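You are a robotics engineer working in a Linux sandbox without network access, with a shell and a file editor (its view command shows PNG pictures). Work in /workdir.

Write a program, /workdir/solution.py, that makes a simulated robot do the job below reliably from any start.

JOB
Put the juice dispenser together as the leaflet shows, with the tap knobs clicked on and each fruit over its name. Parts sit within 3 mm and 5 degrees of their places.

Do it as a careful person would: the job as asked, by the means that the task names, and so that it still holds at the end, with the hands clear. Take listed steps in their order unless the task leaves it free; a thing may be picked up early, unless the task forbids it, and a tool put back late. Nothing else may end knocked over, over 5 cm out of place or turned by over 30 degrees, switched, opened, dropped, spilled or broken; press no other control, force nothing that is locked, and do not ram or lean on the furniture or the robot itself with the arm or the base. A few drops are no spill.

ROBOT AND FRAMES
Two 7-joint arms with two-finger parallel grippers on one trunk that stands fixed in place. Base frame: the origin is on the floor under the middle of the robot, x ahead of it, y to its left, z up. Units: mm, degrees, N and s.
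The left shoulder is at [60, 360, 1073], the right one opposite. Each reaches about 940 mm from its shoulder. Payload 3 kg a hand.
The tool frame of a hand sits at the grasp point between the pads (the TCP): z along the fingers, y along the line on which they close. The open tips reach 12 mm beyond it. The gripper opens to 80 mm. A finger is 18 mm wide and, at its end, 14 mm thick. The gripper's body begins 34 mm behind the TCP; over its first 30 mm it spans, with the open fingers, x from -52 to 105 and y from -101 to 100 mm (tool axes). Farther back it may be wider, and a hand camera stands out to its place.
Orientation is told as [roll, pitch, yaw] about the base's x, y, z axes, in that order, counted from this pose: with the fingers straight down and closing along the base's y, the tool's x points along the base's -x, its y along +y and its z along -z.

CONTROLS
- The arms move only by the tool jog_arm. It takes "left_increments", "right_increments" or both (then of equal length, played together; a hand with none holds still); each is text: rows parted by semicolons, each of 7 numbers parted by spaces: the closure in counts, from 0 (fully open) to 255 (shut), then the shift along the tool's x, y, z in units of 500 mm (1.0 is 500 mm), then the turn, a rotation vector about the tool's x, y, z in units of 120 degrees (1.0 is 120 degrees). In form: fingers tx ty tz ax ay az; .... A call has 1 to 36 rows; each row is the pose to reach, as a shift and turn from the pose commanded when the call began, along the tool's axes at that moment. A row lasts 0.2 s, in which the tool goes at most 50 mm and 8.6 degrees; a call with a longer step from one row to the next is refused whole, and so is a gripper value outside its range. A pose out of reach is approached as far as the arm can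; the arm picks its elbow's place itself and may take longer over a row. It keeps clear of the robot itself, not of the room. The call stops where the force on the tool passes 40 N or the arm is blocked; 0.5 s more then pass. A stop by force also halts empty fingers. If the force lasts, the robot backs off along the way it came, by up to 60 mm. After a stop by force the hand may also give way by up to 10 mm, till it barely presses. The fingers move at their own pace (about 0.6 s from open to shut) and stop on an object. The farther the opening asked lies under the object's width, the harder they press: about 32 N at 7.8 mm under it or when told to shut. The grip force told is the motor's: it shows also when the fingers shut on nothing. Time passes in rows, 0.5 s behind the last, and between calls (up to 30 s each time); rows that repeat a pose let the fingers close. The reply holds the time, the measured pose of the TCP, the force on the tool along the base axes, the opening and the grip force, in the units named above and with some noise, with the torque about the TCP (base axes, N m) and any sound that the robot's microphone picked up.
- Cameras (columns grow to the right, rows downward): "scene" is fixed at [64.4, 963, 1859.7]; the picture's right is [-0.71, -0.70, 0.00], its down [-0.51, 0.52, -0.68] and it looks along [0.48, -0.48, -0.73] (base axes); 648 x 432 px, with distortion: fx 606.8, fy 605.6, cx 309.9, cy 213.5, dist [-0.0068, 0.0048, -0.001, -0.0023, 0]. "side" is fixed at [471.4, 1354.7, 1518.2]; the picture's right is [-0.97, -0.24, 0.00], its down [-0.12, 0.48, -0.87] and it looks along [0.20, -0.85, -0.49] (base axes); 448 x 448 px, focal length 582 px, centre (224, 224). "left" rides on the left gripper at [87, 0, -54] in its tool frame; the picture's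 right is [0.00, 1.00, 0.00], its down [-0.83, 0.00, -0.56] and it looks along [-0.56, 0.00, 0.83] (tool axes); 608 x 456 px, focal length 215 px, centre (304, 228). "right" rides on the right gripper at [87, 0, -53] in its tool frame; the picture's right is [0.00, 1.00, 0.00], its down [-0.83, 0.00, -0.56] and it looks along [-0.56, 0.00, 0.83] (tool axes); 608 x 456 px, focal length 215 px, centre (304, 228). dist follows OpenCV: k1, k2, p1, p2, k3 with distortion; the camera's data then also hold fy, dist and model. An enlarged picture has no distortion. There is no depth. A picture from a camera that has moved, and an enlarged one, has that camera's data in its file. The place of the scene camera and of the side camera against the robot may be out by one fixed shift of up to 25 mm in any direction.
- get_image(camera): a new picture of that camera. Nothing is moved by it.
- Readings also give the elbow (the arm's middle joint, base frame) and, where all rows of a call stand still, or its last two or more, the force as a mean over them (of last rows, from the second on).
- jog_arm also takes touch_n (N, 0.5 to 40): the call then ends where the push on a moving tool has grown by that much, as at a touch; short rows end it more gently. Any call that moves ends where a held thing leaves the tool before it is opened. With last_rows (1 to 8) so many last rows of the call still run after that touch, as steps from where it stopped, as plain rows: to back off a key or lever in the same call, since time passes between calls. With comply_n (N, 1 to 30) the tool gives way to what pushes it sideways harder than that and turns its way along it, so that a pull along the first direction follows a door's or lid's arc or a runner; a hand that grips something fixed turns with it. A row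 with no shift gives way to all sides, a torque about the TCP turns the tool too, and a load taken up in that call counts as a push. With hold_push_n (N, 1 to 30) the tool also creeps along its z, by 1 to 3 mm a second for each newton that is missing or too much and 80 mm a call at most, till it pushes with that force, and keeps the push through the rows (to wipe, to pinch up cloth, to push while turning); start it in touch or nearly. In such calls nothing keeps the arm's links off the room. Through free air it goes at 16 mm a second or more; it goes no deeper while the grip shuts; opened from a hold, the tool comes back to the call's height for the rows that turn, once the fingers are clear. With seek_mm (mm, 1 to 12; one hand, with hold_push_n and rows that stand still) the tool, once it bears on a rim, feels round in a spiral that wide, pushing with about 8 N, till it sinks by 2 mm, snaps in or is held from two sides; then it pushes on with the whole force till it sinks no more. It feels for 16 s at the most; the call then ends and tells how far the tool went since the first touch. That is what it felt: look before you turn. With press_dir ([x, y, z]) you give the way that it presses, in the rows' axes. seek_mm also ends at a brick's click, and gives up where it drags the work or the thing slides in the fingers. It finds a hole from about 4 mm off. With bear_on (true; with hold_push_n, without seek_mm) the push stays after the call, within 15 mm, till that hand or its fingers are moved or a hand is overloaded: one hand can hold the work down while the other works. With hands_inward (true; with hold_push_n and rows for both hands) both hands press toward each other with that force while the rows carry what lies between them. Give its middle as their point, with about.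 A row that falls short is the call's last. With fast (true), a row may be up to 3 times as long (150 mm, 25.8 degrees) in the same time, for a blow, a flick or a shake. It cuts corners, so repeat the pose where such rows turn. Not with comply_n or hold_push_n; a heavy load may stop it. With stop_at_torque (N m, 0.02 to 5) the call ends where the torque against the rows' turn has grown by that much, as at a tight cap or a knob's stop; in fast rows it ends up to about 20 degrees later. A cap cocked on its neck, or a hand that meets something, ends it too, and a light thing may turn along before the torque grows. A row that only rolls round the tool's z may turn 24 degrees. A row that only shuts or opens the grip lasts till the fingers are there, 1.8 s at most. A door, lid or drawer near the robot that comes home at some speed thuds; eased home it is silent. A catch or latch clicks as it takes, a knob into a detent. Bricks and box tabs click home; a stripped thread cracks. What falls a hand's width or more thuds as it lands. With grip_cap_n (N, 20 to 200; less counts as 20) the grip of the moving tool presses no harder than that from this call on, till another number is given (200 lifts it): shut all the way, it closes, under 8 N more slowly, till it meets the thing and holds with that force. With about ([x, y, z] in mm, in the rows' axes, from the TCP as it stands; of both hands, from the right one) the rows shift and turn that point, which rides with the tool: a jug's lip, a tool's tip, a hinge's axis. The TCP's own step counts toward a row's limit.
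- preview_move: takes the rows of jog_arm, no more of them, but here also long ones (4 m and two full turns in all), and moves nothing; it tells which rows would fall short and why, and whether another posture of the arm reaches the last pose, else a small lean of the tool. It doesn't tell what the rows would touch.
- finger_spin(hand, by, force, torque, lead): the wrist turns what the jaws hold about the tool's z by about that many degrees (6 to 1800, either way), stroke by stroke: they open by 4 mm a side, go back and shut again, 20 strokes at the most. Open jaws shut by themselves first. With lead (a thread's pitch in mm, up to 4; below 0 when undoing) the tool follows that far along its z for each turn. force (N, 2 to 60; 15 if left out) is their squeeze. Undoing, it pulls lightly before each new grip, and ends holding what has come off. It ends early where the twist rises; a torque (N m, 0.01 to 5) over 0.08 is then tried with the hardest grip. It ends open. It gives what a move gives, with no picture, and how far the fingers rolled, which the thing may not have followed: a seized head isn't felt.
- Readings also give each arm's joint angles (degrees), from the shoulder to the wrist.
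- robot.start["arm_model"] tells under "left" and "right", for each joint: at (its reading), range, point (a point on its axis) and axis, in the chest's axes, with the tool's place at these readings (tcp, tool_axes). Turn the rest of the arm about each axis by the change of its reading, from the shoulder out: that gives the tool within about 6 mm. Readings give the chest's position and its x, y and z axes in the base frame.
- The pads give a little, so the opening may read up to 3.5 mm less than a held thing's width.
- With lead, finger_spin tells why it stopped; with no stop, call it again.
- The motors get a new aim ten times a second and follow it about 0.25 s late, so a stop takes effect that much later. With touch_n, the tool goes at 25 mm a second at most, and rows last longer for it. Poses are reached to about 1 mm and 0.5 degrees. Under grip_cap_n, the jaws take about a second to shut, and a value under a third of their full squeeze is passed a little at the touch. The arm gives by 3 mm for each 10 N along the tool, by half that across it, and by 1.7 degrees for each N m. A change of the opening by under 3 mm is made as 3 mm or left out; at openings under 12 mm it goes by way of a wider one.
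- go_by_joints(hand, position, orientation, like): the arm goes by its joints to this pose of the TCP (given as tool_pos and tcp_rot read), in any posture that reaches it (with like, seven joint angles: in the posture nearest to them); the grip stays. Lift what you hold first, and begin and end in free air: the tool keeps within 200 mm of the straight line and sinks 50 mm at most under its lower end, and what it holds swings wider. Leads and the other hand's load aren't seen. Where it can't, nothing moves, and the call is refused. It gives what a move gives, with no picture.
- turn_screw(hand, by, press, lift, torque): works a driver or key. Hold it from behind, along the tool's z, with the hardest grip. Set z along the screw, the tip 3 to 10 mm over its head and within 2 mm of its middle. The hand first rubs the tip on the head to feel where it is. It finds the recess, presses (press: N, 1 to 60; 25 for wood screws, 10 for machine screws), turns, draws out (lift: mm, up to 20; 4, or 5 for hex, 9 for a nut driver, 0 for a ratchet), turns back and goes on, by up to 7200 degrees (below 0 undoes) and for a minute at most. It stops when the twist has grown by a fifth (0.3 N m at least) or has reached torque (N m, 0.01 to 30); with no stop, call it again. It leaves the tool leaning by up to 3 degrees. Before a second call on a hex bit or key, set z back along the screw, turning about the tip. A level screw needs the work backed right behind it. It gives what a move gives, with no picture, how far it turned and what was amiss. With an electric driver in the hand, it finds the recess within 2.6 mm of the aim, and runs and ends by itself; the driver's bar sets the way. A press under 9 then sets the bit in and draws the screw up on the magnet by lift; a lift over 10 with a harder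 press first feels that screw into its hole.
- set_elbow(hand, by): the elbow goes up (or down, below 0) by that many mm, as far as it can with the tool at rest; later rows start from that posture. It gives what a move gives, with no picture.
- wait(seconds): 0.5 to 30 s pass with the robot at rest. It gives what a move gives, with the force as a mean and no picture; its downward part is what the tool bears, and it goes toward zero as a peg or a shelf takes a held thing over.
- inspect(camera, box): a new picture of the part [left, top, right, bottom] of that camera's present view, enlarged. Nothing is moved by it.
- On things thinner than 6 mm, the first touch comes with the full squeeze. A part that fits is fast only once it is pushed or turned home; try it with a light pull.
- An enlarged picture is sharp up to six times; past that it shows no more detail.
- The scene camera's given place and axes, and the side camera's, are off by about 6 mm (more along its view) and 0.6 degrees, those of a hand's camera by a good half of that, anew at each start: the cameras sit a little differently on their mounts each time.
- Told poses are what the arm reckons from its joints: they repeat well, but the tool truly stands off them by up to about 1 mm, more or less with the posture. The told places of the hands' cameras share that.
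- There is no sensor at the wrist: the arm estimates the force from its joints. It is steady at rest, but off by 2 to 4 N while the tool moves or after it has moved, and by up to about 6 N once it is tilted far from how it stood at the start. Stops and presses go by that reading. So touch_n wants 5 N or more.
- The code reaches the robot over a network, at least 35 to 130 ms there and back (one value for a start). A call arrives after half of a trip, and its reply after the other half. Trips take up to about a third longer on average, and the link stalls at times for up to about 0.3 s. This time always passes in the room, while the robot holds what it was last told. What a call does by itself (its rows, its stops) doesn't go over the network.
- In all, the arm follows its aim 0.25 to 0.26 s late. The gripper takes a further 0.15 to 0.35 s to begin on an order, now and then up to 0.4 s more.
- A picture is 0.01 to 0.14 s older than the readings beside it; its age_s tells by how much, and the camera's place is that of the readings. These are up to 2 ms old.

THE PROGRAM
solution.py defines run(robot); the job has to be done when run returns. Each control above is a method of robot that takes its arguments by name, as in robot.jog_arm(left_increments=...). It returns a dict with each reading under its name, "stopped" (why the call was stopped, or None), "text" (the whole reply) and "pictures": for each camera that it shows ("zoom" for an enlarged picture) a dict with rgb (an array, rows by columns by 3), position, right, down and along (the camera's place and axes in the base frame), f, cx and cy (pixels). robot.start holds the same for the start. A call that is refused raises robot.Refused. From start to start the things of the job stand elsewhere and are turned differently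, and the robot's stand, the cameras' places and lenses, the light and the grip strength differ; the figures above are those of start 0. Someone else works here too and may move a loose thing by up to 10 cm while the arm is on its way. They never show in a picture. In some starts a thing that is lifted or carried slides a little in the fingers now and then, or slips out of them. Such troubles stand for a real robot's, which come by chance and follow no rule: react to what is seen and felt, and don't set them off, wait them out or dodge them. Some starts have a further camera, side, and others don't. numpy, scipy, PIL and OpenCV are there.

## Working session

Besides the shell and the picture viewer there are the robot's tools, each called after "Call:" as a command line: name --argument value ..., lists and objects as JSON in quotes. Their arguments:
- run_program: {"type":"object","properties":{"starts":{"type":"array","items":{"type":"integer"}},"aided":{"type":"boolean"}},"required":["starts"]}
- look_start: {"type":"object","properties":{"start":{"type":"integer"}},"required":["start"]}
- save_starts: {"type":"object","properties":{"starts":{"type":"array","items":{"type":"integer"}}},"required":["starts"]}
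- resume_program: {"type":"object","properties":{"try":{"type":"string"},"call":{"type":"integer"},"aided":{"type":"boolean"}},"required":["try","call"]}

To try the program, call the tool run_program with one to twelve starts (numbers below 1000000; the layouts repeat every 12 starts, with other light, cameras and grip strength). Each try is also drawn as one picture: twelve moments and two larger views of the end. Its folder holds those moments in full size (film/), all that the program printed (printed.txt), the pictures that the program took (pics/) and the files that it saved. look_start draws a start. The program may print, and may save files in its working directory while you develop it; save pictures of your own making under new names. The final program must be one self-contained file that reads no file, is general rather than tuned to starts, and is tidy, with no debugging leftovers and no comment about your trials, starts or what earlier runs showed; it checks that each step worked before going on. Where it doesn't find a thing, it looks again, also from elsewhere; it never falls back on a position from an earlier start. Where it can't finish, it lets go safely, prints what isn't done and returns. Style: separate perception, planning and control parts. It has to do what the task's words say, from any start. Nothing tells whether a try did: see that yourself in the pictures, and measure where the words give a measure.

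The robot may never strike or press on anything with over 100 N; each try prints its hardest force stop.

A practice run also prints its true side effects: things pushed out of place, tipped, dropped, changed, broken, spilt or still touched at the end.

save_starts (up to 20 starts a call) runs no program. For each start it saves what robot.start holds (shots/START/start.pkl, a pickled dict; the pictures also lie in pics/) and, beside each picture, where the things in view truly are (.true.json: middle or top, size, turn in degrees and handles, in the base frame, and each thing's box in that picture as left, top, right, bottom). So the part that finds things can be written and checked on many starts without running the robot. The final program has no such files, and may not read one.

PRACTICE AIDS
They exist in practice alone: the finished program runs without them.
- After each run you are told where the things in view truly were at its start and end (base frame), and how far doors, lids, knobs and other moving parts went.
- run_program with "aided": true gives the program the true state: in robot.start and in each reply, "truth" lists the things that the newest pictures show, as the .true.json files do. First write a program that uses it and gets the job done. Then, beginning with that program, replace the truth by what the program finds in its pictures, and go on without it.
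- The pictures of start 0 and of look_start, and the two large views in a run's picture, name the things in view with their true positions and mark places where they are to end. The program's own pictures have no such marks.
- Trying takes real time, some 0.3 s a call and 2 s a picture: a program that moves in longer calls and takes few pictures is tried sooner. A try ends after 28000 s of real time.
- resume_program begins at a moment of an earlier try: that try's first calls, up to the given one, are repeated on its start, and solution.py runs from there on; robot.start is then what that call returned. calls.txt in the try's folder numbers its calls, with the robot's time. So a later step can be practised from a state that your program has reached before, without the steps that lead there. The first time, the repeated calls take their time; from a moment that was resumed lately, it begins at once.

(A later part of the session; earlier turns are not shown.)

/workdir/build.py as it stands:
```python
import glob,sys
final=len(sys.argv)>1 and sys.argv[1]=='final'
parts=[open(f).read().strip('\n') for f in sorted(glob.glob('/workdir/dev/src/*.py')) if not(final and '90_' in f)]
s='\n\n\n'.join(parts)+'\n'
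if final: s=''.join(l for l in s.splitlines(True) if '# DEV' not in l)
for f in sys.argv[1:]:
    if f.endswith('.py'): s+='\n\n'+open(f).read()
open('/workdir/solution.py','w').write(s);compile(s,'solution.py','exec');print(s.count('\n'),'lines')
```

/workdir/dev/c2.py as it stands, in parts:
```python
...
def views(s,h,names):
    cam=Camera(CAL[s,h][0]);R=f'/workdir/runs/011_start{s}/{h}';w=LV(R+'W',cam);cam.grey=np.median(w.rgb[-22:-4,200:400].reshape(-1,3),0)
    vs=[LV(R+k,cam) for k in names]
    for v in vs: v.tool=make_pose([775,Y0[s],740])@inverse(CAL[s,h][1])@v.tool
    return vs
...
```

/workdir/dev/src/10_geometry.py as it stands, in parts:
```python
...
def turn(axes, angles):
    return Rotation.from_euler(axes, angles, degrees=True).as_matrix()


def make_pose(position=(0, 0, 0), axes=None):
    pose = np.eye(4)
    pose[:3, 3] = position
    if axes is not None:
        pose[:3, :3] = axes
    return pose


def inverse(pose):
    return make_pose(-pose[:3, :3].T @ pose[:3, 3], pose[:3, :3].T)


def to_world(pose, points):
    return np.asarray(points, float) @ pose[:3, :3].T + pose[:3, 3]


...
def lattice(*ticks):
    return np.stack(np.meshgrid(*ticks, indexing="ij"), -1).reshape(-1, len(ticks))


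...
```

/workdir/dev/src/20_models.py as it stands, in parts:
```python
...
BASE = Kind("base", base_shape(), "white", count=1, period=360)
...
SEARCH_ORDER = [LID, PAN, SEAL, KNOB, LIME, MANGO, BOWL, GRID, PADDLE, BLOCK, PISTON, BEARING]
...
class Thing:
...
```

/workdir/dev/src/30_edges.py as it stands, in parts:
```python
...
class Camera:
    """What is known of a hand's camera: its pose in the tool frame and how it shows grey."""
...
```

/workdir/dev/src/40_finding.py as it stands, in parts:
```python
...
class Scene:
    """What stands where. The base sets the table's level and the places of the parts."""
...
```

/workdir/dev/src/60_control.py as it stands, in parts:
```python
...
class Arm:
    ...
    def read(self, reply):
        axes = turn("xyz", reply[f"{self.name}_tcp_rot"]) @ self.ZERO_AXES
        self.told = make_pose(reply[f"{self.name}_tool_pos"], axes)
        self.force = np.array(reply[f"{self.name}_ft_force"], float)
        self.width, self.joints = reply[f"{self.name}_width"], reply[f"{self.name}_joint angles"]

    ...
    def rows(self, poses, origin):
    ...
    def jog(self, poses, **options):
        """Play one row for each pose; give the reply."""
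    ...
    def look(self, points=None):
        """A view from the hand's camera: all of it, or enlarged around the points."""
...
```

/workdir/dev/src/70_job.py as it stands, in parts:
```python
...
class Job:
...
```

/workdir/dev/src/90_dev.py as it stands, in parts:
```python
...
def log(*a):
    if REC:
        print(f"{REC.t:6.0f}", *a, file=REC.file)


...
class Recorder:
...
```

Call:
run_program --starts '[0,2,7,9,11]' --aided true

```text
start 0: the program ran to its end; ended at 373 s after 218 calls; force stops 0; side effects: none; picture: runs/014_start0/film.png
truly, at the start (base frame, mm): drip pan middle [611.0, 303.0, 751.0], turned -87.0 degrees; drip grid middle [597.0, 377.0, 754.0], turned -91.0 degrees; bowl seal middle [592.0, 452.0, 746.0], turned -98.0 degrees; paddle bearing middle [697.0, 594.0, 748.0], turned -63.0 degrees; dispenser bowl middle [826.0, 340.0, 802.0], turned -90.0 degrees; stirring paddle middle [705.0, 503.0, 790.0], turned -95.0 degrees; bowl lid middle [843.0, 516.0, 756.0], turned -74.0 degrees; tap piston middle [713.0, 405.0, 769.0], turned -90.0 degrees; mango topper middle [757.0, -205.0, 787.0], turned -90.0 degrees; drip pan middle [625.0, -101.0, 751.0], turned -108.0 degrees; drip grid middle [635.0, -201.0, 754.0], turned -76.0 degrees; bowl seal middle [645.0, -277.0, 746.0], turned -91.0 degrees; paddle bearing middle [640.0, -384.0, 748.0], turned -67.0 degrees; dispenser bowl middle [826.0, -140.0, 802.0], turned -90.0 degrees; stirring paddle middle [727.0, -309.0, 790.0], turned -94.0 degrees; bowl lid middle [852.0, -312.0, 756.0], turned -90.0 degrees
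truly, at the end (base frame, mm): drip pan middle [662.0, 171.0, 757.0], turned -90.0 degrees; drip grid middle [662.0, 172.0, 764.0], turned -90.0 degrees; bowl seal middle [767.0, 169.0, 912.0], turned -155.0 degrees; paddle bearing middle [697.0, 594.0, 748.0], turned -63.0 degrees; dispenser bowl middle [826.0, 340.0, 802.0], turned -90.0 degrees; stirring paddle middle [705.0, 503.0, 790.0], turned -95.0 degrees; bowl lid middle [843.0, 516.0, 756.0], turned -74.0 degrees; tap piston middle [713.0, 405.0, 769.0], turned -90.0 degrees; mango topper middle [757.0, -205.0, 787.0], turned -90.0 degrees; drip pan middle [663.0, 27.0, 757.0], turned -90.0 degrees; drip grid middle [662.0, 28.0, 764.0], turned -90.0 degrees; bowl seal middle [645.0, -277.0, 746.0], turned -91.0 degrees; paddle bearing middle [640.0, -384.0, 748.0], turned -67.0 degrees; dispenser bowl middle [826.0, -140.0, 802.0], turned -90.0 degrees; stirring paddle middle [727.0, -309.0, 790.0], turned -94.0 degrees; bowl lid middle [852.0, -312.0, 756.0], turned -90.0 degrees
drip pan: it is no longer where it was
seal: it slipped out of the fingers
Stopped: DEV: missing.
Not done: seal, seal, bearing, bearing, bowl, bowl, paddle, paddle, piston, piston, knob, knob, lid, lid, mango, lime

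start 2: the program ran to its end; ended at 400 s after 249 calls; force stops 1, the hardest at 40 N; side effects: none; picture: runs/014_start2/film.png
truly, at the start (base frame, mm): drip pan middle [626.0, 209.0, 751.0], turned -59.0 degrees; drip grid middle [606.0, 297.0, 754.0], turned -89.0 degrees; bowl seal middle [592.0, 389.0, 746.0], turned -78.0 degrees; paddle bearing middle [658.0, 463.0, 748.0], turned -78.0 degrees; dispenser bowl middle [826.0, 240.0, 802.0], turned -90.0 degrees; stirring paddle middle [702.0, 396.0, 790.0], turned -93.0 degrees; bowl lid middle [848.0, 424.0, 756.0], turned -101.0 degrees; tap piston middle [713.0, 305.0, 769.0], turned -90.0 degrees; mango topper middle [757.0, -305.0, 787.0], turned -90.0 degrees; drip pan middle [630.0, -202.0, 751.0], turned -92.0 degrees; drip grid middle [629.0, -284.0, 754.0], turned -74.0 degrees; bowl seal middle [638.0, -380.0, 746.0], turned -99.0 degrees; paddle bearing middle [571.0, -360.0, 748.0], turned -121.0 degrees; dispenser bowl middle [826.0, -240.0, 802.0], turned -90.0 degrees; stirring paddle middle [733.0, -419.0, 790.0], turned -99.0 degrees; bowl lid middle [891.0, -397.0, 756.0], turned -103.0 degrees
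truly, at the end (base frame, mm): drip pan middle [661.0, 71.0, 757.0], turned -90.0 degrees; drip grid middle [661.0, 70.0, 764.0], turned -90.0 degrees; bowl seal middle [775.0, 71.0, 876.0], turned -109.0 degrees; paddle bearing middle [658.0, 463.0, 748.0], turned -78.0 degrees; dispenser bowl middle [826.0, 240.0, 802.0], turned -90.0 degrees; stirring paddle middle [702.0, 396.0, 790.0], turned -93.0 degrees; bowl lid middle [848.0, 424.0, 756.0], turned -101.0 degrees; tap piston middle [713.0, 305.0, 769.0], turned -90.0 degrees; mango topper middle [757.0, -305.0, 787.0], turned -90.0 degrees; drip pan middle [661.0, -73.0, 757.0], turned -90.0 degrees; drip grid middle [662.0, -73.0, 764.0], turned -90.0 degrees; bowl seal middle [778.0, -80.0, 914.0], turned -90.0 degrees; paddle bearing middle [571.0, -360.0, 748.0], turned -121.0 degrees; dispenser bowl middle [826.0, -240.0, 802.0], turned -90.0 degrees; stirring paddle middle [733.0, -419.0, 790.0], turned -99.0 degrees; bowl lid middle [891.0, -397.0, 756.0], turned -103.0 degrees
seal: it does not go home
Stopped: it slipped out of the fingers.
Not done: seal, bearing, bearing, bowl, bowl, paddle, paddle, piston, piston, knob, knob, lid, lid, mango, lime

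start 7: the program ran to its end; ended at 386 s after 245 calls; force stops 0; side effects: none; picture: runs/014_start7/film.png
truly, at the start (base frame, mm): drip pan middle [619.0, 396.0, 751.0], turned -88.0 degrees; drip grid middle [633.0, 470.0, 754.0], turned -89.0 degrees; bowl seal middle [616.0, 547.0, 746.0], turned -107.0 degrees; paddle bearing middle [741.0, 707.0, 748.0], turned -122.0 degrees; dispenser bowl middle [826.0, 440.0, 802.0], turned -90.0 degrees; stirring paddle middle [712.0, 614.0, 790.0], turned -104.0 degrees; bowl lid middle [901.0, 613.0, 756.0], turned -94.0 degrees; tap piston middle [713.0, 505.0, 769.0], turned -90.0 degrees; mango topper middle [757.0, -105.0, 787.0], turned -90.0 degrees; drip pan middle [633.0, -9.0, 751.0], turned -90.0 degrees; drip grid middle [625.0, -81.0, 754.0], turned -88.0 degrees; bowl seal middle [611.0, -183.0, 746.0], turned -88.0 degrees; paddle bearing middle [598.0, -253.0, 748.0], turned -58.0 degrees; dispenser bowl middle [826.0, -40.0, 802.0], turned -90.0 degrees; stirring paddle middle [709.0, -203.0, 790.0], turned -72.0 degrees; bowl lid middle [877.0, -210.0, 756.0], turned -58.0 degrees
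truly, at the end (base frame, mm): drip pan middle [661.0, 271.0, 757.0], turned -90.0 degrees; drip grid middle [662.0, 271.0, 764.0], turned -90.0 degrees; bowl seal middle [715.0, 460.0, 746.0], turned 108.0 degrees; paddle bearing middle [741.0, 707.0, 748.0], turned -122.0 degrees; dispenser bowl middle [826.0, 440.0, 802.0], turned -90.0 degrees; stirring paddle middle [712.0, 614.0, 790.0], turned -104.0 degrees; bowl lid middle [901.0, 613.0, 756.0], turned -94.0 degrees; tap piston middle [713.0, 505.0, 769.0], turned -90.0 degrees; mango topper middle [757.0, -105.0, 787.0], turned -90.0 degrees; drip pan middle [660.0, 127.0, 757.0], turned -90.0 degrees; drip grid middle [660.0, 126.0, 764.0], turned -90.0 degrees; bowl seal middle [775.0, 272.0, 876.0], turned -44.0 degrees; paddle bearing middle [598.0, -253.0, 748.0], turned -58.0 degrees; dispenser bowl middle [826.0, -40.0, 802.0], turned -90.0 degrees; stirring paddle middle [709.0, -203.0, 790.0], turned -72.0 degrees; bowl lid middle [877.0, -210.0, 756.0], turned -58.0 degrees
seal: it is no longer where it was
seal: it does not show between the fingers
seal: it slipped out of the fingers
seal: no hand can take it to its place
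seal: no hand can take it to its place
seal: no hand can take it to its place
seal: no hand can take it to its place
seal: no hand can take it to its place
seal: no hand can take it to its place
Stopped: the seal would not go into its place.
Not done: seal, bearing, bearing, bowl, bowl, paddle, paddle, piston, piston, knob, knob, lid, lid, mango, lime

start 9: the program ran to its end; ended at 403 s after 240 calls; force stops 0; side effects: none; picture: runs/014_start9/film.png
truly, at the start (base frame, mm): drip pan middle [634.0, 304.0, 751.0], turned -92.0 degrees; drip grid middle [599.0, 394.0, 754.0], turned -77.0 degrees; bowl seal middle [602.0, 496.0, 746.0], turned -84.0 degrees; paddle bearing middle [708.0, 591.0, 748.0], turned -105.0 degrees; dispenser bowl middle [826.0, 340.0, 802.0], turned -90.0 degrees; stirring paddle middle [700.0, 491.0, 790.0], turned -95.0 degrees; bowl lid middle [862.0, 544.0, 756.0], turned -97.0 degrees; tap piston middle [713.0, 405.0, 769.0], turned -90.0 degrees; mango topper middle [757.0, -205.0, 787.0], turned -90.0 degrees; drip pan middle [616.0, -127.0, 751.0], turned -84.0 degrees; drip grid middle [626.0, -212.0, 754.0], turned -83.0 degrees; bowl seal middle [606.0, -286.0, 746.0], turned -85.0 degrees; paddle bearing middle [734.0, -395.0, 748.0], turned -91.0 degrees; dispenser bowl middle [826.0, -140.0, 802.0], turned -90.0 degrees; stirring paddle middle [754.0, -295.0, 790.0], turned -83.0 degrees; bowl lid middle [888.0, -318.0, 756.0], turned -88.0 degrees
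truly, at the end (base frame, mm): drip pan middle [660.0, 171.0, 757.0], turned -90.0 degrees; drip grid middle [659.0, 170.0, 764.0], turned -90.0 degrees; bowl seal middle [776.0, 172.0, 915.0], turned -128.0 degrees; paddle bearing middle [708.0, 591.0, 748.0], turned -105.0 degrees; dispenser bowl middle [826.0, 340.0, 802.0], turned -90.0 degrees; stirring paddle middle [700.0, 491.0, 790.0], turned -95.0 degrees; bowl lid middle [862.0, 544.0, 756.0], turned -97.0 degrees; tap piston middle [713.0, 405.0, 769.0], turned -90.0 degrees; mango topper middle [757.0, -205.0, 787.0], turned -90.0 degrees; drip pan middle [662.0, 28.0, 757.0], turned -90.0 degrees; drip grid middle [661.0, 29.0, 764.0], turned -90.0 degrees; bowl seal middle [606.0, -286.0, 746.0], turned -85.0 degrees; paddle bearing middle [734.0, -395.0, 748.0], turned -91.0 degrees; dispenser bowl middle [826.0, -140.0, 802.0], turned -90.0 degrees; stirring paddle middle [754.0, -295.0, 790.0], turned -83.0 degrees; bowl lid middle [888.0, -318.0, 756.0], turned -88.0 degrees
seal: it does not go home
Stopped: DEV: missing.
Not done: seal, seal, bearing, bearing, bowl, bowl, paddle, paddle, piston, piston, knob, knob, lid, lid, mango, lime

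start 11: the program ran to its end; ended at 582 s after 364 calls; force stops 0; side effects: none; picture: runs/014_start11/film.png
truly, at the start (base frame, mm): drip pan middle [599.0, 293.0, 751.0], turned -86.0 degrees; drip grid middle [599.0, 405.0, 754.0], turned -99.0 degrees; bowl seal middle [622.0, 486.0, 746.0], turned -72.0 degrees; paddle bearing middle [613.0, 544.0, 748.0], turned -99.0 degrees; dispenser bowl middle [826.0, 340.0, 802.0], turned -90.0 degrees; stirring paddle middle [721.0, 531.0, 790.0], turned -64.0 degrees; bowl lid middle [851.0, 531.0, 756.0], turned -92.0 degrees; tap piston middle [713.0, 405.0, 769.0], turned -90.0 degrees; mango topper middle [757.0, -205.0, 787.0], turned -90.0 degrees; drip pan middle [638.0, -90.0, 751.0], turned -91.0 degrees; drip grid middle [632.0, -187.0, 754.0], turned -105.0 degrees; bowl seal middle [593.0, -280.0, 746.0], turned -86.0 degrees; paddle bearing middle [688.0, -246.0, 748.0], turned -101.0 degrees; dispenser bowl middle [826.0, -140.0, 802.0], turned -90.0 degrees; stirring paddle middle [722.0, -325.0, 790.0], turned -106.0 degrees; bowl lid middle [855.0, -322.0, 756.0], turned -90.0 degrees
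truly, at the end (base frame, mm): drip pan middle [659.0, 172.0, 757.0], turned -90.0 degrees; drip grid middle [658.0, 172.0, 764.0], turned -90.0 degrees; bowl seal middle [775.0, 171.0, 876.0], turned -72.0 degrees; paddle bearing middle [775.0, 171.0, 928.0], turned -118.0 degrees; dispenser bowl middle [826.0, 340.0, 802.0], turned -90.0 degrees; stirring paddle middle [721.0, 531.0, 790.0], turned -64.0 degrees; bowl lid middle [851.0, 531.0, 756.0], turned -92.0 degrees; tap piston middle [713.0, 405.0, 769.0], turned -90.0 degrees; mango topper middle [757.0, -205.0, 787.0], turned -90.0 degrees; drip pan middle [660.0, 28.0, 757.0], turned -90.0 degrees; drip grid middle [660.0, 29.0, 764.0], turned -90.0 degrees; bowl seal middle [775.0, 28.0, 876.0], turned 33.0 degrees; paddle bearing middle [775.0, 27.0, 928.0], turned -151.0 degrees; dispenser bowl middle [826.0, -140.0, 802.0], turned -90.0 degrees; stirring paddle middle [722.0, -325.0, 790.0], turned -106.0 degrees; bowl lid middle [855.0, -322.0, 756.0], turned -90.0 degrees
bowl: things have been moved
bowl: things have been moved
Stopped: DEV: missing.
Not done: bowl, bowl, paddle, paddle, piston, piston, knob, knob, lid, lid, mango, lime
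```

```bash
cd /workdir && cat > sl.sh <<'EOF'
#!/bin/bash
# sl.sh RUN KIND [maxlines] [grep -v]: log of the steps of one kind, pushes folded into one line
awk -v k="$2" '/=====/{f=index($0,k)>0} f' runs/$1/log.txt | grep -v -E "${4:-likeness|base drift|survey|parked|  # |    hand|  drift}" | tr -s ' ' | sed -e 's/-0\. /0 /g; s/-0\.\]/0]/g; s/\. / /g; s/\.\]/]/g; s/\[ /[/g; s/ \]/]/g; s/stopped in row .* changed by as much.*/touch/; s/stopped in row .*left the tool.*/LEFT TOOL/' | awk '/ push /{gsub(/[][]/,"");p=p" "$5":"$6","$7","$8;w=$9;next}{if(p)print "   push"p" w"w;p="";print substr($0,1,150)}' | head -${3:-40}
EOF
chmod +x sl.sh; for s in 0 2 9 11 7; do echo "--- $s"; ./sl.sh 014_start$s seal 45; done
```

```text
--- 0
 245 ===== seal 1
 251 move 1 [591 452 754 45 12] 45.0 0.7 0 69.5
 260 track d[0.1 -0.5 0] r[0 0 0] | truth [0.5 0.3 1] tilt 0 yaw -98.0
 267 grip 49.7 [10 34 -16 132 8 6 -146]
 273 in hand d[-0.1 0 -0.2] r[0 -0.1 0] | truth [0.5 -0.8 1.2] tilt 0 yaw -98.0
 278 above [32 40 -20 84 3 52 -120] | truth [0.3 0.7 0] tilt 0 yaw -98.0
   push 928.1:-1,1,-1 925.5:-1,0,4 924.7:-4,2,11 922.3:-3,1,15 919.4:-6,0,18 917:-6,1,22 916.5:-8,1,25 915.1:-4,0,23 914.7:-5,1,25 w55.1
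 291 gap 5.0 False
   push 914.7:-5,1,25 913:-6,2,30 900.6:1,0,17 w54.9
 294 gap -9.1 False
 298 in hand d[-1.6 0 7] r[0 -0.3 0.6] | truth [0.5 -0.2 1.4] tilt 0 yaw -96.0
 301 ! LEFT TOOL
 301 TROUBLE it slipped out of the fingers
 301 HELD 5.5 [774 171 946 45 12 0] | truth [-7.3 -2.7 -34.9] tilt 44 yaw -158.0
--- 2
 221 ===== seal 1
 227 move 1 [591 389 754 30 12] 15.0 0.7 0 69.5
 237 track d[-0.7 -0.5 0] r[0 0 0] | truth [1.4 -0.2 0.7] tilt 0 yaw -78.0
 241 grip 49.6 [7 32 -10 134 -11 3 -140]
 248 in hand d[0 0 0.6] r[-0.1 0 0] | truth [0.6 0.1 1] tilt 0 yaw -94.0
 252 above [20 42 3 79 -9 48 -153] | truth [0.3 -1.1 -0.3] tilt 0 yaw -110.0
   push 930.5:2,-1,-2 926.9:3,-2,3 924:0,-1,5 919.7:0,0,6 914.8:0,0,6 910.8:0,1,6 w54.4
 262 gap -0.6 False
 266 regrip [773 73 886 -15 44 0] 8.2 69.5
 276 grip 54.7 [30 41 -13 102 -26 -6 -144]
   push 911.7:0,0,0 910.6:-1,0,7 906.8:-2,0,7 902.2:-2,2,8 896.2:-1,1,7 891.3:-2,1,7 887.5:-2,1,9 886.1:-3,3,16 886:-5,3,24 886:-5,4,26 w54.7
 288 gap 0.3 False
 292 left d[0.7 -1.2 0.6] r[-0.8 -1 0] [0.91 0.55] | truth [0.3 -1.1 0.7] tilt 0 yaw -109.0
 292 ===== seal -1
 298 move -1 [637 -380 754 0 12] -0.0 0.9 0 69.5
 310 track d[-0.7 0 0] r[0 0 0] | truth [1.1 0 0.7] tilt 0 yaw -99.0
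 317 grip 49.6 [-14 37 8 125 -26 8 -163]
 324 in hand d[-0.1 0 0] r[0 0.1 0] | truth [0.2 0.6 0.9] tilt 0 yaw -99.0
 329 above [8 44 20 78 -23 51 -145] | truth [1.2 -0.1 0.7] tilt 0 yaw -99.0
   push 929.8:0,0,0 926.9:-1,-1,4 926.7:-4,-2,11 925.9:-5,-3,16 921.6:-3,-4,17 921:-6,-5,24 920.6:-4,-4,25 w55.1
 340 gap 9.5 False
   push 920.6:-4,-4,25 920.5:-8,-5,33 920:-8,-5,34 919.6:-5,-5,35 919:-5,-5,36 w55.1
 344 gap 7.9 False
 348 in hand d[-0.8 0 1.7] r[-0.1 -13.1 0.3] | truth [-1.2 0.8 -1.8] tilt 14 yaw -97.0
 353 above [5 39 19 92 -29 28 -154] | truth [0.2 -0.1 -3.3] tilt 4 yaw -84.0
   push 931.4:0,0,1 929.9:0,-1,5 928.3:-2,-2,10 927.3:-4,-3,16 924.3:-1,-2,19 920.5:-2,-2,20 917.9:-3,-3,21 917.6:-7,-5,25 w54.7
 365 gap 5.1 False
   push 917.6:-7,-5,25 913.9:-5,-4,28 912.3:-6,-4,28 w54.7
 368 gap -0.2 False
 372 regrip [773 -72 886 15 44 0] 8.2 69.5
 382 grip 54.7 [24 41 -8 98 -51 -4 -124]
   push 912.3:2,-1,0 912.3:1,-2,8 912.1:0,-3,15 911:-2,-3,21 909.2:-2,-3,22 907.3:-2,-4,24 906.1:-4,-3,24 905.6:-4,-3,24 904.2:-3,-4,26 w54.7
 392 gap 18.6 False
   push 904.2:-3,-4,26 w54.7
 394 ! stopped in row 4 (right hand): the force on the tool passed its limit at 40 N (the readings are from ['stopped in row 4 (right hand): the force
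 394 gap 13.8 False
 395 TROUBLE it does not go home
 395 HELD 54.7 [773 -73 899 15 45 0] | truth [-0.1 0.4 -3.9] tilt 5 yaw -83.0
 400 ! LEFT TOOL
--- 9
 227 ===== seal 1
 233 move 1 [602 496 755 30 12] 15.0 0.6 0 69.5
 243 track d[-0.8 0.2 0] r[0 0 0] | truth [0 -0.3 0.4] tilt 0 yaw -84.0
 249 grip 49.8 [-6 35 -7 130 0 4 -162]
 255 in hand d[0 0.1 -0.1] r[0 0.2 0] | truth [-0.3 -1 0.3] tilt 0 yaw -98.0
 259 above [16 36 -2 89 -3 43 -163] | truth [-0.6 -0.2 -0.6] tilt 0 yaw -113.0
   push 930.3:1,0,0 928.2:0,1,4 927.4:-3,2,11 926.9:-5,3,17 925.6:-4,4,22 924:-5,4,23 921.6:-2,2,22 921.5:-7,3,25 w54.5
 271 gap 10.1 False
   push 921.5:-7,3,25 921.3:-7,4,32 920.9:-8,4,35 w54.5
 274 gap 9.5 False
 279 in hand d[-1.5 0 2.9] r[0 -7.6 0] | truth [-0.3 -0.1 -2.5] tilt 9 yaw -112.0
 284 above [12 33 4 98 -3 30 -179] | truth [-2.6 -0.2 -3.6] tilt 2 yaw -128.0
   push 934.2:2,0,2 932.9:0,0,7 930.3:-2,0,11 928.3:0,0,16 924.4:-2,1,18 919.4:-1,1,18 914.6:-2,1,18 913:0,1,18 w53.8
 296 gap -1.6 False
 301 regrip [774 173 886 -15 44 0] 8.5 69.5
 310 grip 54.0 [15 37 -1 111 -8 -11 -173]
   push 911.5:1,-3,0 911.4:-2,-1,7 911:-4,0,14 908.3:-3,-2,16 902.5:-2,-1,16 897.4:-3,-1,16 892.8:-3,-2,16 890.3:-4,-2,21 888.9:-5,-1,24 888.8:-3,-2,25 w54.2
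 322 gap 2.9 False
   push 888.8:-3,-2,25 888.5:-6,-2,33 888.2:-6,-1,35 w54.2
 324 gap 2.3 False
 326 TROUBLE it does not go home
 326 HELD 54.2 [774 173 888 -15 44 0] | truth [-1.2 0 -2.2] tilt 0 yaw -127.0
 332 ! touch
--- 11
 237 ===== seal 1
 243 move 1 [622 486 752 75 0] 75.0 0.8 0 69.5
 252 track d[-0.5 -0.5 0] r[0 0 0] | truth [0.5 0.3 1] tilt 0 yaw -72.0
 259 grip 49.7 [5 38 -16 118 22 26 -133]
 266 in hand d[-0.2 0 0.3] r[0 -0.2 0] | truth [0 1.1 0.7] tilt 0 yaw -72.0
 271 above [27 44 -18 75 13 63 -97] | truth [1.2 0.1 0] tilt 1 yaw -72.0
   push 928.3:0,0,0 925.9:0,-1,2 925.7:-3,0,10 924.4:-5,0,17 913.7:-2,0,8 911.7:-3,0,11 910.7:-6,2,16 908.6:-4,1,13 w54.9
 283 gap -1.3 False
 287 regrip [773 170 885 45 44 0] 9.0 69.5
 297 grip 54.6 [49 44 -35 95 -31 35 -85]
   push 911.4:-1,1,0 911.2:-2,2,8 905.7:-2,1,8 900.8:-2,1,8 895.2:-1,0,8 891.3:-3,2,8 888.2:-4,3,12 885.6:-2,2,17 885.2:-5,4,24 885.1:-6,4,26 w54.6
 309 gap -0.3 False
 315 left d[0.8 0 0.1] r[0.9 -0.4 0] [0.95 0.47] | truth [0.2 -0.9 1] tilt 0 yaw -72.0
 315 ===== seal -1
 320 move -1 [593 -279 755 -90 22] -0.0 2.2 0 69.5
 329 track d[-1 0.3 0] r[0 0 0] | truth [1.3 0.3 1] tilt 0 yaw -86.0
 335 grip 49.7 [-3 36 15 120 -50 41 -38]
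 341 in hand d[0.1 0 -0.5] r[-0.1 -0.3 -0.1] | truth [0.5 0.3 0.6] tilt 0 yaw 18.0
 345 above [-2 57 45 73 -49 45 -159] | truth [0.7 0.1 0] tilt 1 yaw 33.0
   push 929.5:-2,0,-1 926.5:-1,-2,2 924:-2,0,5 920.7:-3,-2,8 916.4:-2,-1,8 911.3:-4,-2,10 910.2:-4,-2,11 w54.6
 356 gap -1.0 False
 360 regrip [774 27 885 30 44 0] 7.4 69.5
 369 grip 54.2 [2 53 28 83 -70 9 -133]
   push 910.8:0,0,0 910.4:-1,0,7 905.6:0,0,8 899.7:-2,0,6 895.5:-1,1,7 890.9:-1,-1,7 886.8:-3,-1,10 885.7:-5,-2,17 885.6:-3,-4,23 885.6:-1,-2,24 885.6:-5,-4,28 w54.2
 383 gap 0.3 False
 387 left d[-0.2 -0.5 0.5] r[-2.2 2.3 0] [0.89 0.48] | truth [-0.3 0.1 1] tilt 0 yaw 33.0
--- 7
 206 ===== seal 1
 206 move 1 [616 546 754 15 12] 15.0 0.5 0 69.5
 219 TROUBLE it is no longer where it was
 224 ===== seal 1
 224 move 1 [608 612 754 30 12] 15.0 0.5 0 69.5
 233 track d[-0.6 -0.3 0] r[0 0 0] | truth [0.6 0.2 0.8] tilt 0 yaw -107.0
 240 grip 46.9 [-24 39 -1 120 -3 10 -172]
 248 TROUBLE it does not show between the fingers
 248 HELD 49.3 [775 272 956 15 12 0] | truth [-165.5 339.8 -200.9] tilt 0 yaw -105.0
 266 ===== seal 1
 266 move 1 [609 612 754 30 12] 15.0 0.5 0 69.5
 276 track d[-0.7 0 0] r[0 0 0] | truth [0.7 0 0.8] tilt 0 yaw -105.0
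 282 grip 50.2 [-23 39 -1 121 -2 9 -173]
 288 ! LEFT TOOL
 288 TROUBLE it slipped out of the fingers
 288 HELD 49.3 [724 372 952 20 12 0] | truth [-10.8 85.4 -199.5] tilt 166 yaw 109.0
 293 ===== seal 1
 293 move 1 [610 -184 755 -45 22] -0.0 2.9 0 69.5
 306 track d[0.6 0.4 0] r[0 0 0] | truth [-0.6 1.1 0.8] tilt 0 yaw -88.0
 312 grip 49.6 [35 60 11 82 -23 18 -167]
 320 in hand d[0 0 -0.1] r[0 0 0] | truth [0.5 -0.1 0.3] tilt 0 yaw -43.0
 325 above [5 30 2 104 -9 24 -166] | truth [0.5 1.1 0.8] tilt 0 yaw -43.0
   push 930.2:-2,-1,1 927.7:-3,-1,4 927.5:-4,0,12 919.9:-3,-1,8 917.7:-4,0,13 911.2:-1,-1,9 w54.4
 334 gap -0.1 False
 339 regrip [772 272 886 0 44 0] 9.1 69.5
 346 grip 54.2 [24 36 -22 114 -22 -13 -146]
   push 912.1:0,0,0 911.6:-1,0,8 907.1:-1,0,9 902.6:-2,0,11 897.5:-3,-1,10 892.9:-4,-1,10 888:-2,0,10 886.2:-6,0,16 885.7:-4,2,24 885.6:-4,-1,24 885.3:-5,0,25 w54.4
 360 gap -0.3 False
 364 left d[0.3 0.4 0.1] r[0 0 0] [0.93 0.5] | truth [0.5 0.1 0.8] tilt 1 yaw -44.0
 364 ===== seal -1
 364 TROUBLE no hand can take it to its place
 368 ===== seal -1
 368 TROUBLE no hand can take it to its place
 372 ===== seal -1
 372 TROUBLE no hand can take it to its place
 375 ===== seal -1
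 375 TROUBLE no hand can take it to its place
 379 ===== seal -1
 379 TROUBLE no hand can take it to its place
 382 ===== seal -1
 382 TROUBLE no hand can take it to its place
```

```bash
cd /workdir && ls runs/014_start7 | head; awk '$1>=228&&$1<=292' runs/014_start7/log.txt | tr -s ' ' | cut -c1-130 | grep -v likeness; grep -n -E "^ *1[3-5][0-9]" runs/014_start7/calls.txt | cut -c1-110 | head -30; grep -rh -i "seal" runs/00[5-9]*/printed.txt runs/010*/printed.txt | grep -i -E "grip|width" | head
```

```text
calls.txt
film
film.png
log.txt
pics
printed.txt
solution.py
views.pkl
 229 # 38
 233 # 39
 233 track d[-0.6 -0.3 0. ] r[-0. 0. -0.] | truth [0.6 0.2 0.8] tilt 0 yaw -107.0
 240 grip 46.9 [ -24. 39. -1. 120. -3. 10. -172.]
 248 # 40
 248 hand 0.07 d[-0. -0. -0.7] r[0. 0. 0.]
 248 hand 0.15 d[ 4.2 -0.1 -7.1] r[-0.1 19.5 -0. ]
 248 hand 0.16 d[-5.2 -0. -9.8] r[ 0. 14.6 0. ]
 248 TROUBLE it does not show between the fingers
 248 HELD 49.3 [775. 272. 956. 15. 12. 0.] | truth [-165.5 339.8 -200.9] tilt 0 yaw -105.0
 254 # 41
 254 survey [775. 272. 739.] missing ['seal']
 256 # 42
 256 survey [644. 259. 739.] missing ['seal']
 259 # 43
 259 survey [854. 420. 739.] missing ['seal']
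 263 # 44
 263 survey [645. 139. 739.] missing ['seal']
 266 # 45
 266 survey [644. 419. 739.] missing []
 266 ===== seal 1
 266 move 1 [609. 612. 754. 30. 12.] 15.0 0.5 0 69.5
 271 # 46
 276 # 47
 276 track d[-0.7 0. 0. ] r[-0. 0. 0.] | truth [ 0.7 -0. 0.8] tilt 0 yaw -105.0
 282 grip 50.2 [ -23. 39. -1. 121. -2. 9. -173.]
 288 ! stopped in row 19 (left hand): the held thing left the tool; the commanded pose is now the measured ['stopped in row 19 (le
 288 TROUBLE it slipped out of the fingers
 288 HELD 49.3 [724. 372. 952. 20. 12. -0.] | truth [ -10.8 85.4 -199.5] tilt 166 yaw 109.0
130:130 214.6 s inspect
131:131 216.9 s jog_arm
132:132 217.9 s jog_arm
133:133 218.8 s jog_arm
134:134 218.9 s inspect
135:135 220.6 s jog_arm
136:136 222.0 s jog_arm
137:137 224.3 s jog_arm
138:138 224.4 s inspect
139:139 226.3 s preview_move
140:140 228.6 s jog_arm
141:141 228.7 s inspect
142:142 230.9 s jog_arm
143:143 231.9 s jog_arm
144:144 232.9 s jog_arm
145:145 232.9 s inspect
146:146 234.0 s jog_arm
147:147 235.0 s jog_arm
148:148 236.0 s jog_arm
149:149 237.7 s jog_arm
150:150 240.0 s jog_arm
151:151 241.7 s jog_arm
152:152 247.4 s jog_arm
153:153 248.5 s jog_arm
154:154 248.6 s inspect
155:155 250.2 s jog_arm
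156:156 251.6 s jog_arm
157:157 253.6 s jog_arm
158:158 253.7 s inspect
159:159 256.1 s jog_arm
```

```bash
cd /workdir && ./sl.sh 014_start11 bearing 30; ./sl.sh 014_start11 bowl 50 "parked|base drift"
```

```text
 387 ===== bearing 1
 394 move 1 [611 544 755 30 12] 15.0 1.3 0 27.5
 402 track d[-0.1 -0.4 0] r[0 0 0] | truth [1.1 -0.3 1] tilt 0 yaw -99.0
 409 grip 12.6 [120 -46 -143 118 -72 26 -118]
 417 in hand d[0 0 -0.3] r[0 -0.1 0] | truth [-0.5 -0.1 1.1] tilt 0 yaw -114.0
 421 above [156 -50 -125 85 -54 61 -123] | truth [0.2 -0.9 1] tilt 0 yaw -114.0
 423 ! touch
   push 946.4:0,1,1 945.9:-1,1,9 944.1:-4,1,14 941.7:-1,2,17 936.9:-2,1,18 935:-4,3,24 934.9:-4,3,27 w12.6
 431 gap -0.1 False
 435 left d[0.8 -0.4 0.3] r[-0.1 0.5 0] [0.96 1] | truth [0.2 -0.9 1] tilt 0 yaw -118.0
 435 ===== bearing -1
 441 untwist [55 -51 -52 138 -46 74 -136]
 443 move -1 [687 -249 756 -90 -20] -150.0 4.9 0 27.5
 451 track d[-0.6 2.6 0] r[0 0 0] | truth [1.6 -1.1 1] tilt 0 yaw -101.0
 457 grip 12.9 [-25 51 33 106 -11 30 -83]
 463 in hand d[0 0 -0.6] r[0 0 0] | truth [-0.6 -0.8 0.4] tilt 0 yaw -161.0
 467 above [19 46 13 73 -12 42 4] | truth [-1.3 -1.9 1] tilt 0 yaw -161.0
 469 ! touch
   push 948.7:6,2,1 948.6:3,0,8 944.8:3,-1,9 942.7:2,-2,14 940:1,-1,16 936.1:1,-1,16 934.8:1,-1,22 934.8:-1,-2,28 w12.6
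 479 gap -0.3 False
 483 left d[0.2 -1.6 0.3] r[-1.4 0.9 0] [0.94 0.98] | truth [-0.3 -0.9 1] tilt 0 yaw -151.0
 483 ===== bowl 1
 490 move 1 [849 399 856 0 22] 0.0 0.0 0 17.0
 494 # 57
 494 likeness bowl [0.17 0.7] d[-0.2 -0.1 0] r[0 0 -48.1]
 494 gone bowl [826.28 340.28 801.46]
 494 TROUBLE things have been moved
 499 # 58
 499 likeness lid [0.95 1] d[-0.3 0.1 0] r[0 0 0]
 499 likeness lime [0.98 1] d[-0.4 -0.1 0] r[0 0 0]
 499 likeness paddle [0.79 0.72] d[0.7 -1.2 0] r[0 0 -4.6]
 499 likeness block [0.83 0.76] d[-0.9 -0.1 0] r[0 0 0.4]
 499 likeness piston [0.91 0.75] d[-0.6 0.1 0] r[0 0 0]
 499 survey [849 397 739] missing ['bowl']
 502 # 59
 502 likeness lid [0.95 1] d[-0.3 0 0] r[0 0 0]
 502 likeness lime [0.95 0.89] d[-0.1 -0.2 0] r[0 0 0]
 502 likeness block [0.83 0.91] d[-0.7 0.1 0] r[0 0 0.9]
 502 likeness piston [0.74 0.79] d[-0.5 0.1 0] r[0 0 0]
 502 survey [829 440 739] missing ['bowl']
 505 # 60
 505 survey [854 320 739] missing ['bowl']
 510 # 61
 510 likeness lid [0.95 1] d[-0.4 -0.2 0] r[0 0 0]
 510 likeness lime [0.97 0.83] d[-0.2 -0.2 0] r[0 0 0]
 510 likeness paddle [0.78 0.87] d[0.7 -1.7 0] r[0 0 -4.4]
 510 survey [828 580 739] missing []
 510 ===== bowl 1
 510 move 1 [848 398 856 0 22] 0.0 0.0 0 17.0
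 516 # 62
 516 likeness bowl [0.15 0.66] d[0.3 0.2 0] r[0 0 -47.3]
 516 gone bowl [825.71 339.89 801.46]
 516 TROUBLE things have been moved
 521 # 63
 521 likeness lid [0.95 1] d[-0.1 0.2 0] r[0 0 0]
 521 likeness lime [0.96 1] d[-0.1 0.1 0] r[0 0 0]
 521 likeness paddle [0.75 0.75] d[1 -1.1 0] r[0 0 -4.7]
 521 likeness block [0.85 0.78] d[-0.7 0.1 0] r[0 0 0.5]
 521 likeness piston [0.84 0.78] d[-0.3 0.4 0] r[0 0 0]
 521 survey [848 398 739] missing ['bowl']
 524 # 64
 524 likeness lid [0.96 1] d[-0.2 0.1 0] r[0 0 0]
 524 likeness lime [1 0.89] d[-0.1 -0.1 0] r[0 0 0]
 524 likeness block [0.85 0.91] d[-0.6 0.1 0] r[0 0 0.9]
 524 likeness piston [0.83 0.79] d[-0.4 0.2 0] r[0 0 0]
 524 survey [829 440 739] missing ['bowl']
 528 # 65
 528 survey [854 320 739] missing ['bowl']
 532 # 66
 532 likeness lid [0.98 1] d[-0.1 0 0] r[0 0 0]
 532 likeness lime [0.98 0.89] d[0.1 -0.2 0] r[0 0 0]
```

```bash
cd /workdir && python3 dev/rv.py 014_start11 57 58 59 60 014_start7 48 49 raw; grep -rn "grasp_force" dev/e*.py dev/xlib.py | head -5; grep -h -i -E "w ?4[0-9]\.|width 4[0-9]" runs/0{05,06,07,08,09,10}*/printed.txt | head
```

```text
dev/xlib.py:14:            s.width=rep[k+'_width'];s.force=np.array(rep[k+'_ft_force']);s.grip=rep[k+'_grasp_force'];s.j=rep.get(k+'_joint angles');s.t=rep['time']
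```

View /tmp/m.png

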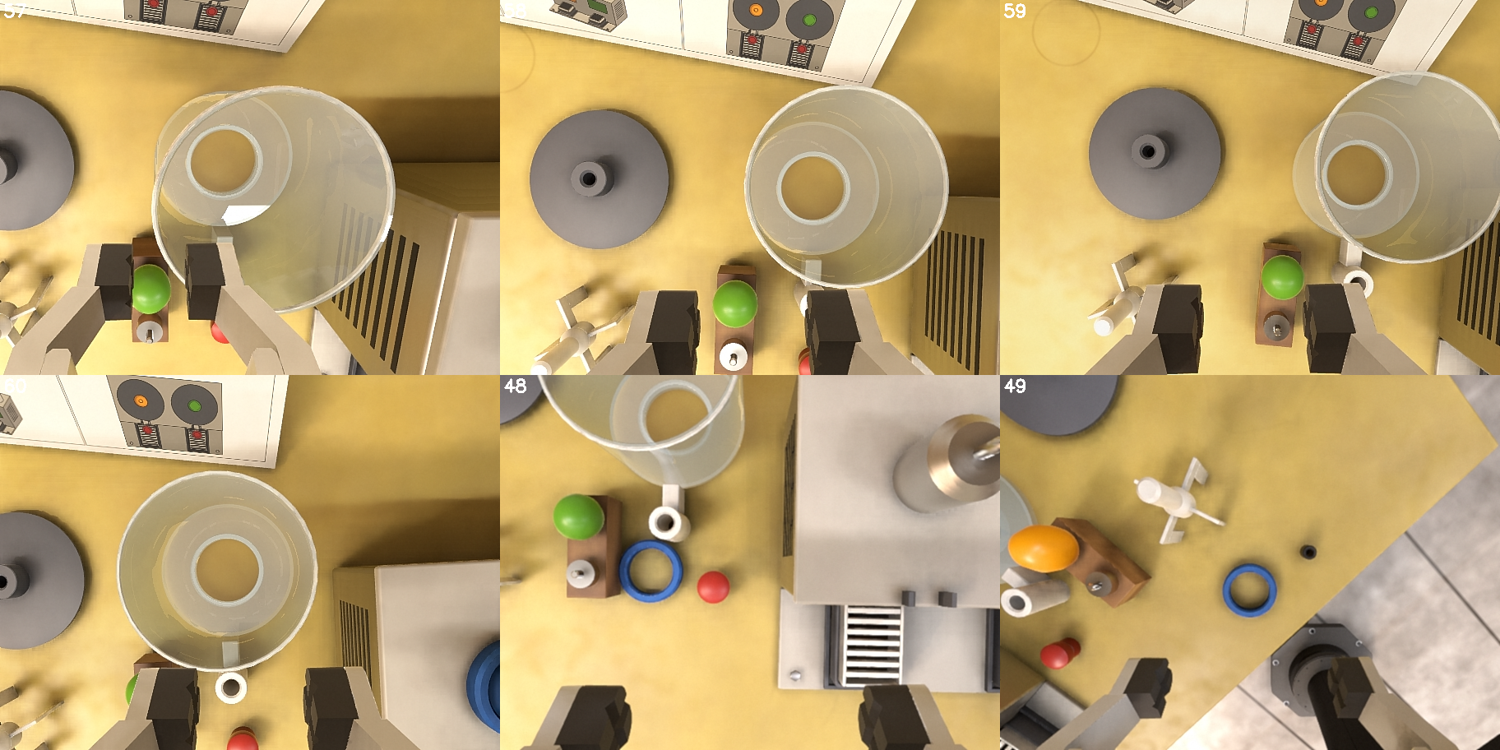

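```bash
cd /workdir && cat > dev/res.py <<'EOF'
# res.py RUN VIEW body.py : build a solution that restores the job's state at that view, then runs trial(job)
import sys,pickle,re,subprocess,numpy as np
run,iv,body=sys.argv[1],int(sys.argv[2]),sys.argv[3]
R=[]
with open(f'/workdir/runs/{run}/views.pkl','rb') as f:
    try:
        while 1: R.append(pickle.load(f))
    except Exception: pass
L=open(f'/workdir/runs/{run}/log.txt').read()
bases={int(m[1]):([float(x) for x in m[2].split()],float(m[3]),[float(x) for x in m[4].split()]) for m in re.finditer(r' base (-?1) \[(.*?)\] (\S+) \[(.*?)\]',L)}
mounts={s:next(d['mount'] for d in R[::-1] if np.allclose(d['grey'],b[2],atol=.02)).tolist() for s,b in bases.items()}
d=R[iv]
st=dict(things=[(n,p.tolist(),f) for n,p,f in d['things']],bases=bases,mounts=mounts,held=d['held'] and (d['held'][0],d['held'][1].tolist()))
open('/tmp/res_.py','w').write(f'''
STATE = {st!r}
def run(robot):
    robot = Recorder(robot); job = Job(robot); robot.job = job
    KN = {{k.name: k for k in SEARCH_ORDER + [BASE]}}
    job.scene = Scene(np.array(STATE["things"][0][1]))
    job.scene.things = [Thing(KN[n], np.array(p), f) for n, p, f in STATE["things"]]
    for s, arm in job.arms.items():
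        xyz, yaw, grey = STATE["bases"][s]
        arm.camera = Camera(np.array(STATE["mounts"][s]), np.array(grey)); arm.opening = arm.width
        arm.correction = job.scene.base @ inverse(make_pose(xyz, turn("z", yaw)))
    trial(job)
'''+open(body).read())
subprocess.run(['python3','/workdir/build.py','/tmp/res_.py'])
pics=[l.split()[0] for l in open(f'/workdir/runs/{run}/calls.txt') if 'inspect' in l or 'get_image' in l]
print('view',iv,'is call',pics[iv])
EOF
cat > /tmp/b.py <<'EOF'
def trial(job):
    arm=job.arms[1]
    for w in (53,50,47,44,41,38,34,28,0,70,46,70):
        arm.opening=w
        r=arm.jog([arm.aim]*3);a=(r['left_width'],r['left_grasp_force'])
        r=arm.jog([arm.aim]*5);print(w,a,r['left_width'],r['left_grasp_force'],r['time'])
        if w in(44,0): arm.look(to_world(arm.pose,lattice([-40,40],[-40,40],[0,20])))
EOF
python3 dev/res.py 014_start7 39 /tmp/b.py
```

```text
1706 lines
view 39 is call 145
```

Call:
resume_program --try "014_start7" --call 149 --aided true

```text
start 7: the program crashed; ended at 248 s after 7 calls; force stops 0; side effects: twin seal mango is still touched; picture: runs/015_start7/film.png
truly, at the start (base frame, mm): drip pan middle [619.0, 396.0, 751.0], turned -88.0 degrees; drip grid middle [633.0, 470.0, 754.0], turned -89.0 degrees; bowl seal middle [616.0, 547.0, 746.0], turned -107.0 degrees; paddle bearing middle [741.0, 707.0, 748.0], turned -122.0 degrees; dispenser bowl middle [826.0, 440.0, 802.0], turned -90.0 degrees; stirring paddle middle [712.0, 614.0, 790.0], turned -104.0 degrees; bowl lid middle [901.0, 613.0, 756.0], turned -94.0 degrees; tap piston middle [713.0, 505.0, 769.0], turned -90.0 degrees; mango topper middle [757.0, -105.0, 787.0], turned -90.0 degrees; drip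 pan middle [633.0, -9.0, 751.0], turned -90.0 degrees; drip grid middle [625.0, -81.0, 754.0], turned -88.0 degrees; bowl seal middle [611.0, -183.0, 746.0], turned -88.0 degrees; paddle bearing middle [598.0, -253.0, 748.0], turned -58.0 degrees; dispenser bowl middle [826.0, -40.0, 802.0], turned -90.0 degrees; stirring paddle middle [709.0, -203.0, 790.0], turned -72.0 degrees; bowl lid middle [877.0, -210.0, 756.0], turned -58.0 degrees
truly, at the end (base frame, mm): drip pan middle [661.0, 271.0, 757.0], turned -90.0 degrees; drip grid middle [662.0, 271.0, 764.0], turned -90.0 degrees; bowl seal middle [609.0, 612.0, 746.0], turned -105.0 degrees; paddle bearing middle [741.0, 707.0, 748.0], turned -122.0 degrees; dispenser bowl middle [826.0, 440.0, 802.0], turned -90.0 degrees; stirring paddle middle [712.0, 614.0, 790.0], turned -104.0 degrees; bowl lid middle [901.0, 613.0, 756.0], turned -94.0 degrees; tap piston middle [713.0, 505.0, 769.0], turned -90.0 degrees; mango topper middle [757.0, -105.0, 787.0], turned -90.0 degrees; drip pan middle [660.0, 127.0, 757.0], turned -90.0 degrees; drip grid middle [660.0, 126.0, 764.0], turned -90.0 degrees; bowl seal middle [611.0, -183.0, 746.0], turned -88.0 degrees; paddle bearing middle [598.0, -253.0, 748.0], turned -58.0 degrees; dispenser bowl middle [826.0, -40.0, 802.0], turned -90.0 degrees; stirring paddle middle [709.0, -203.0, 790.0], turned -72.0 degrees; bowl lid middle [877.0, -210.0, 756.0], turned -58.0 degrees
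53 (51.7, 1.0) 51.7 1.1 241.1
50 (49.5, 1.5) 49.3 0.9 244.2
47 (46.6, 3.3) 46.6 3.0 247.1
Traceback (most recent call last):
  File "solution.py", line 1699, in run
    trial(job)
    ~~~~~^^^^^
  File "solution.py", line 1704, in trial
    r=arm.jog([arm.aim]*3);a=(r['left_width'],r['left_grasp_force'])
  File "solution.py", line 1232, in jog
    raise Dropped("it slipped out of the fingers")
<run_path>.Dropped: it slipped out of the fingers
```

```bash
cd /workdir && cat > /tmp/b.py <<'EOF'
def trial(job):
    arm=job.arms[1]
    J=lambda n:(lambda r:(arm.read(r),(r['left_width'],r['left_grasp_force'],(r['stopped'] or '')[:60]))[1])(job.robot.jog_arm(**arm.rows([arm.aim]*n,arm.aim)))
    for w in (44,70,40,70,36,70,30,70,0,44,70):
        arm.opening=w
        print(w,J(3),J(4))
        if w in(40,0): arm.look(to_world(arm.pose,lattice([-40,40],[-40,40],[0,20])))
EOF
python3 dev/res.py 014_start7 39 /tmp/b.py
```

```text
1706 lines
view 39 is call 145
```

Call:
resume_program --try "014_start7" --call 149 --aided true

```text
start 7: the program ran to its end; ended at 272 s after 24 calls; force stops 0; side effects: none; picture: runs/016_start7/film.png
truly, at the start (base frame, mm): drip pan middle [619.0, 396.0, 751.0], turned -88.0 degrees; drip grid middle [633.0, 470.0, 754.0], turned -89.0 degrees; bowl seal middle [616.0, 547.0, 746.0], turned -107.0 degrees; paddle bearing middle [741.0, 707.0, 748.0], turned -122.0 degrees; dispenser bowl middle [826.0, 440.0, 802.0], turned -90.0 degrees; stirring paddle middle [712.0, 614.0, 790.0], turned -104.0 degrees; bowl lid middle [901.0, 613.0, 756.0], turned -94.0 degrees; tap piston middle [713.0, 505.0, 769.0], turned -90.0 degrees; mango topper middle [757.0, -105.0, 787.0], turned -90.0 degrees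; drip pan middle [633.0, -9.0, 751.0], turned -90.0 degrees; drip grid middle [625.0, -81.0, 754.0], turned -88.0 degrees; bowl seal middle [611.0, -183.0, 746.0], turned -88.0 degrees; paddle bearing middle [598.0, -253.0, 748.0], turned -58.0 degrees; dispenser bowl middle [826.0, -40.0, 802.0], turned -90.0 degrees; stirring paddle middle [709.0, -203.0, 790.0], turned -72.0 degrees; bowl lid middle [877.0, -210.0, 756.0], turned -58.0 degrees
truly, at the end (base frame, mm): drip pan middle [661.0, 271.0, 757.0], turned -90.0 degrees; drip grid middle [662.0, 271.0, 764.0], turned -90.0 degrees; bowl seal middle [609.0, 612.0, 746.0], turned -105.0 degrees; paddle bearing middle [741.0, 707.0, 748.0], turned -122.0 degrees; dispenser bowl middle [826.0, 440.0, 802.0], turned -90.0 degrees; stirring paddle middle [712.0, 614.0, 790.0], turned -104.0 degrees; bowl lid middle [901.0, 613.0, 756.0], turned -94.0 degrees; tap piston middle [713.0, 505.0, 769.0], turned -90.0 degrees; mango topper middle [757.0, -105.0, 787.0], turned -90.0 degrees; drip pan middle [660.0, 127.0, 757.0], turned -90.0 degrees; drip grid middle [660.0, 126.0, 764.0], turned -90.0 degrees; bowl seal middle [611.0, -183.0, 746.0], turned -88.0 degrees; paddle bearing middle [598.0, -253.0, 748.0], turned -58.0 degrees; dispenser bowl middle [826.0, -40.0, 802.0], turned -90.0 degrees; stirring paddle middle [709.0, -203.0, 790.0], turned -72.0 degrees; bowl lid middle [877.0, -210.0, 756.0], turned -58.0 degrees
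44 (44.9, 2.1, '') (44.9, 1.9, '')
70 (69.9, 0.0, '') (69.9, 0.1, '')
40 (41.1, 4.0, '') (41.1, 3.8, '')
70 (70.0, 0.1, '') (70.0, 0.0, '')
36 (36.4, 0.2, 'stopped in row 3 (left hand): the held thing left the tool; ') (36.9, 6.1, '')
70 (69.9, 0.0, '') (69.9, 0.1, '')
30 (32.0, 12.5, '') (32.6, 11.3, '')
70 (69.7, 0.0, '') (69.7, 0.1, '')
0 (28.2, 28.0, '') (28.2, 28.4, '')
44 (44.9, 4.2, '') (44.9, 4.4, '')
70 (69.7, 0.1, '') (69.7, 0.0, '')
```

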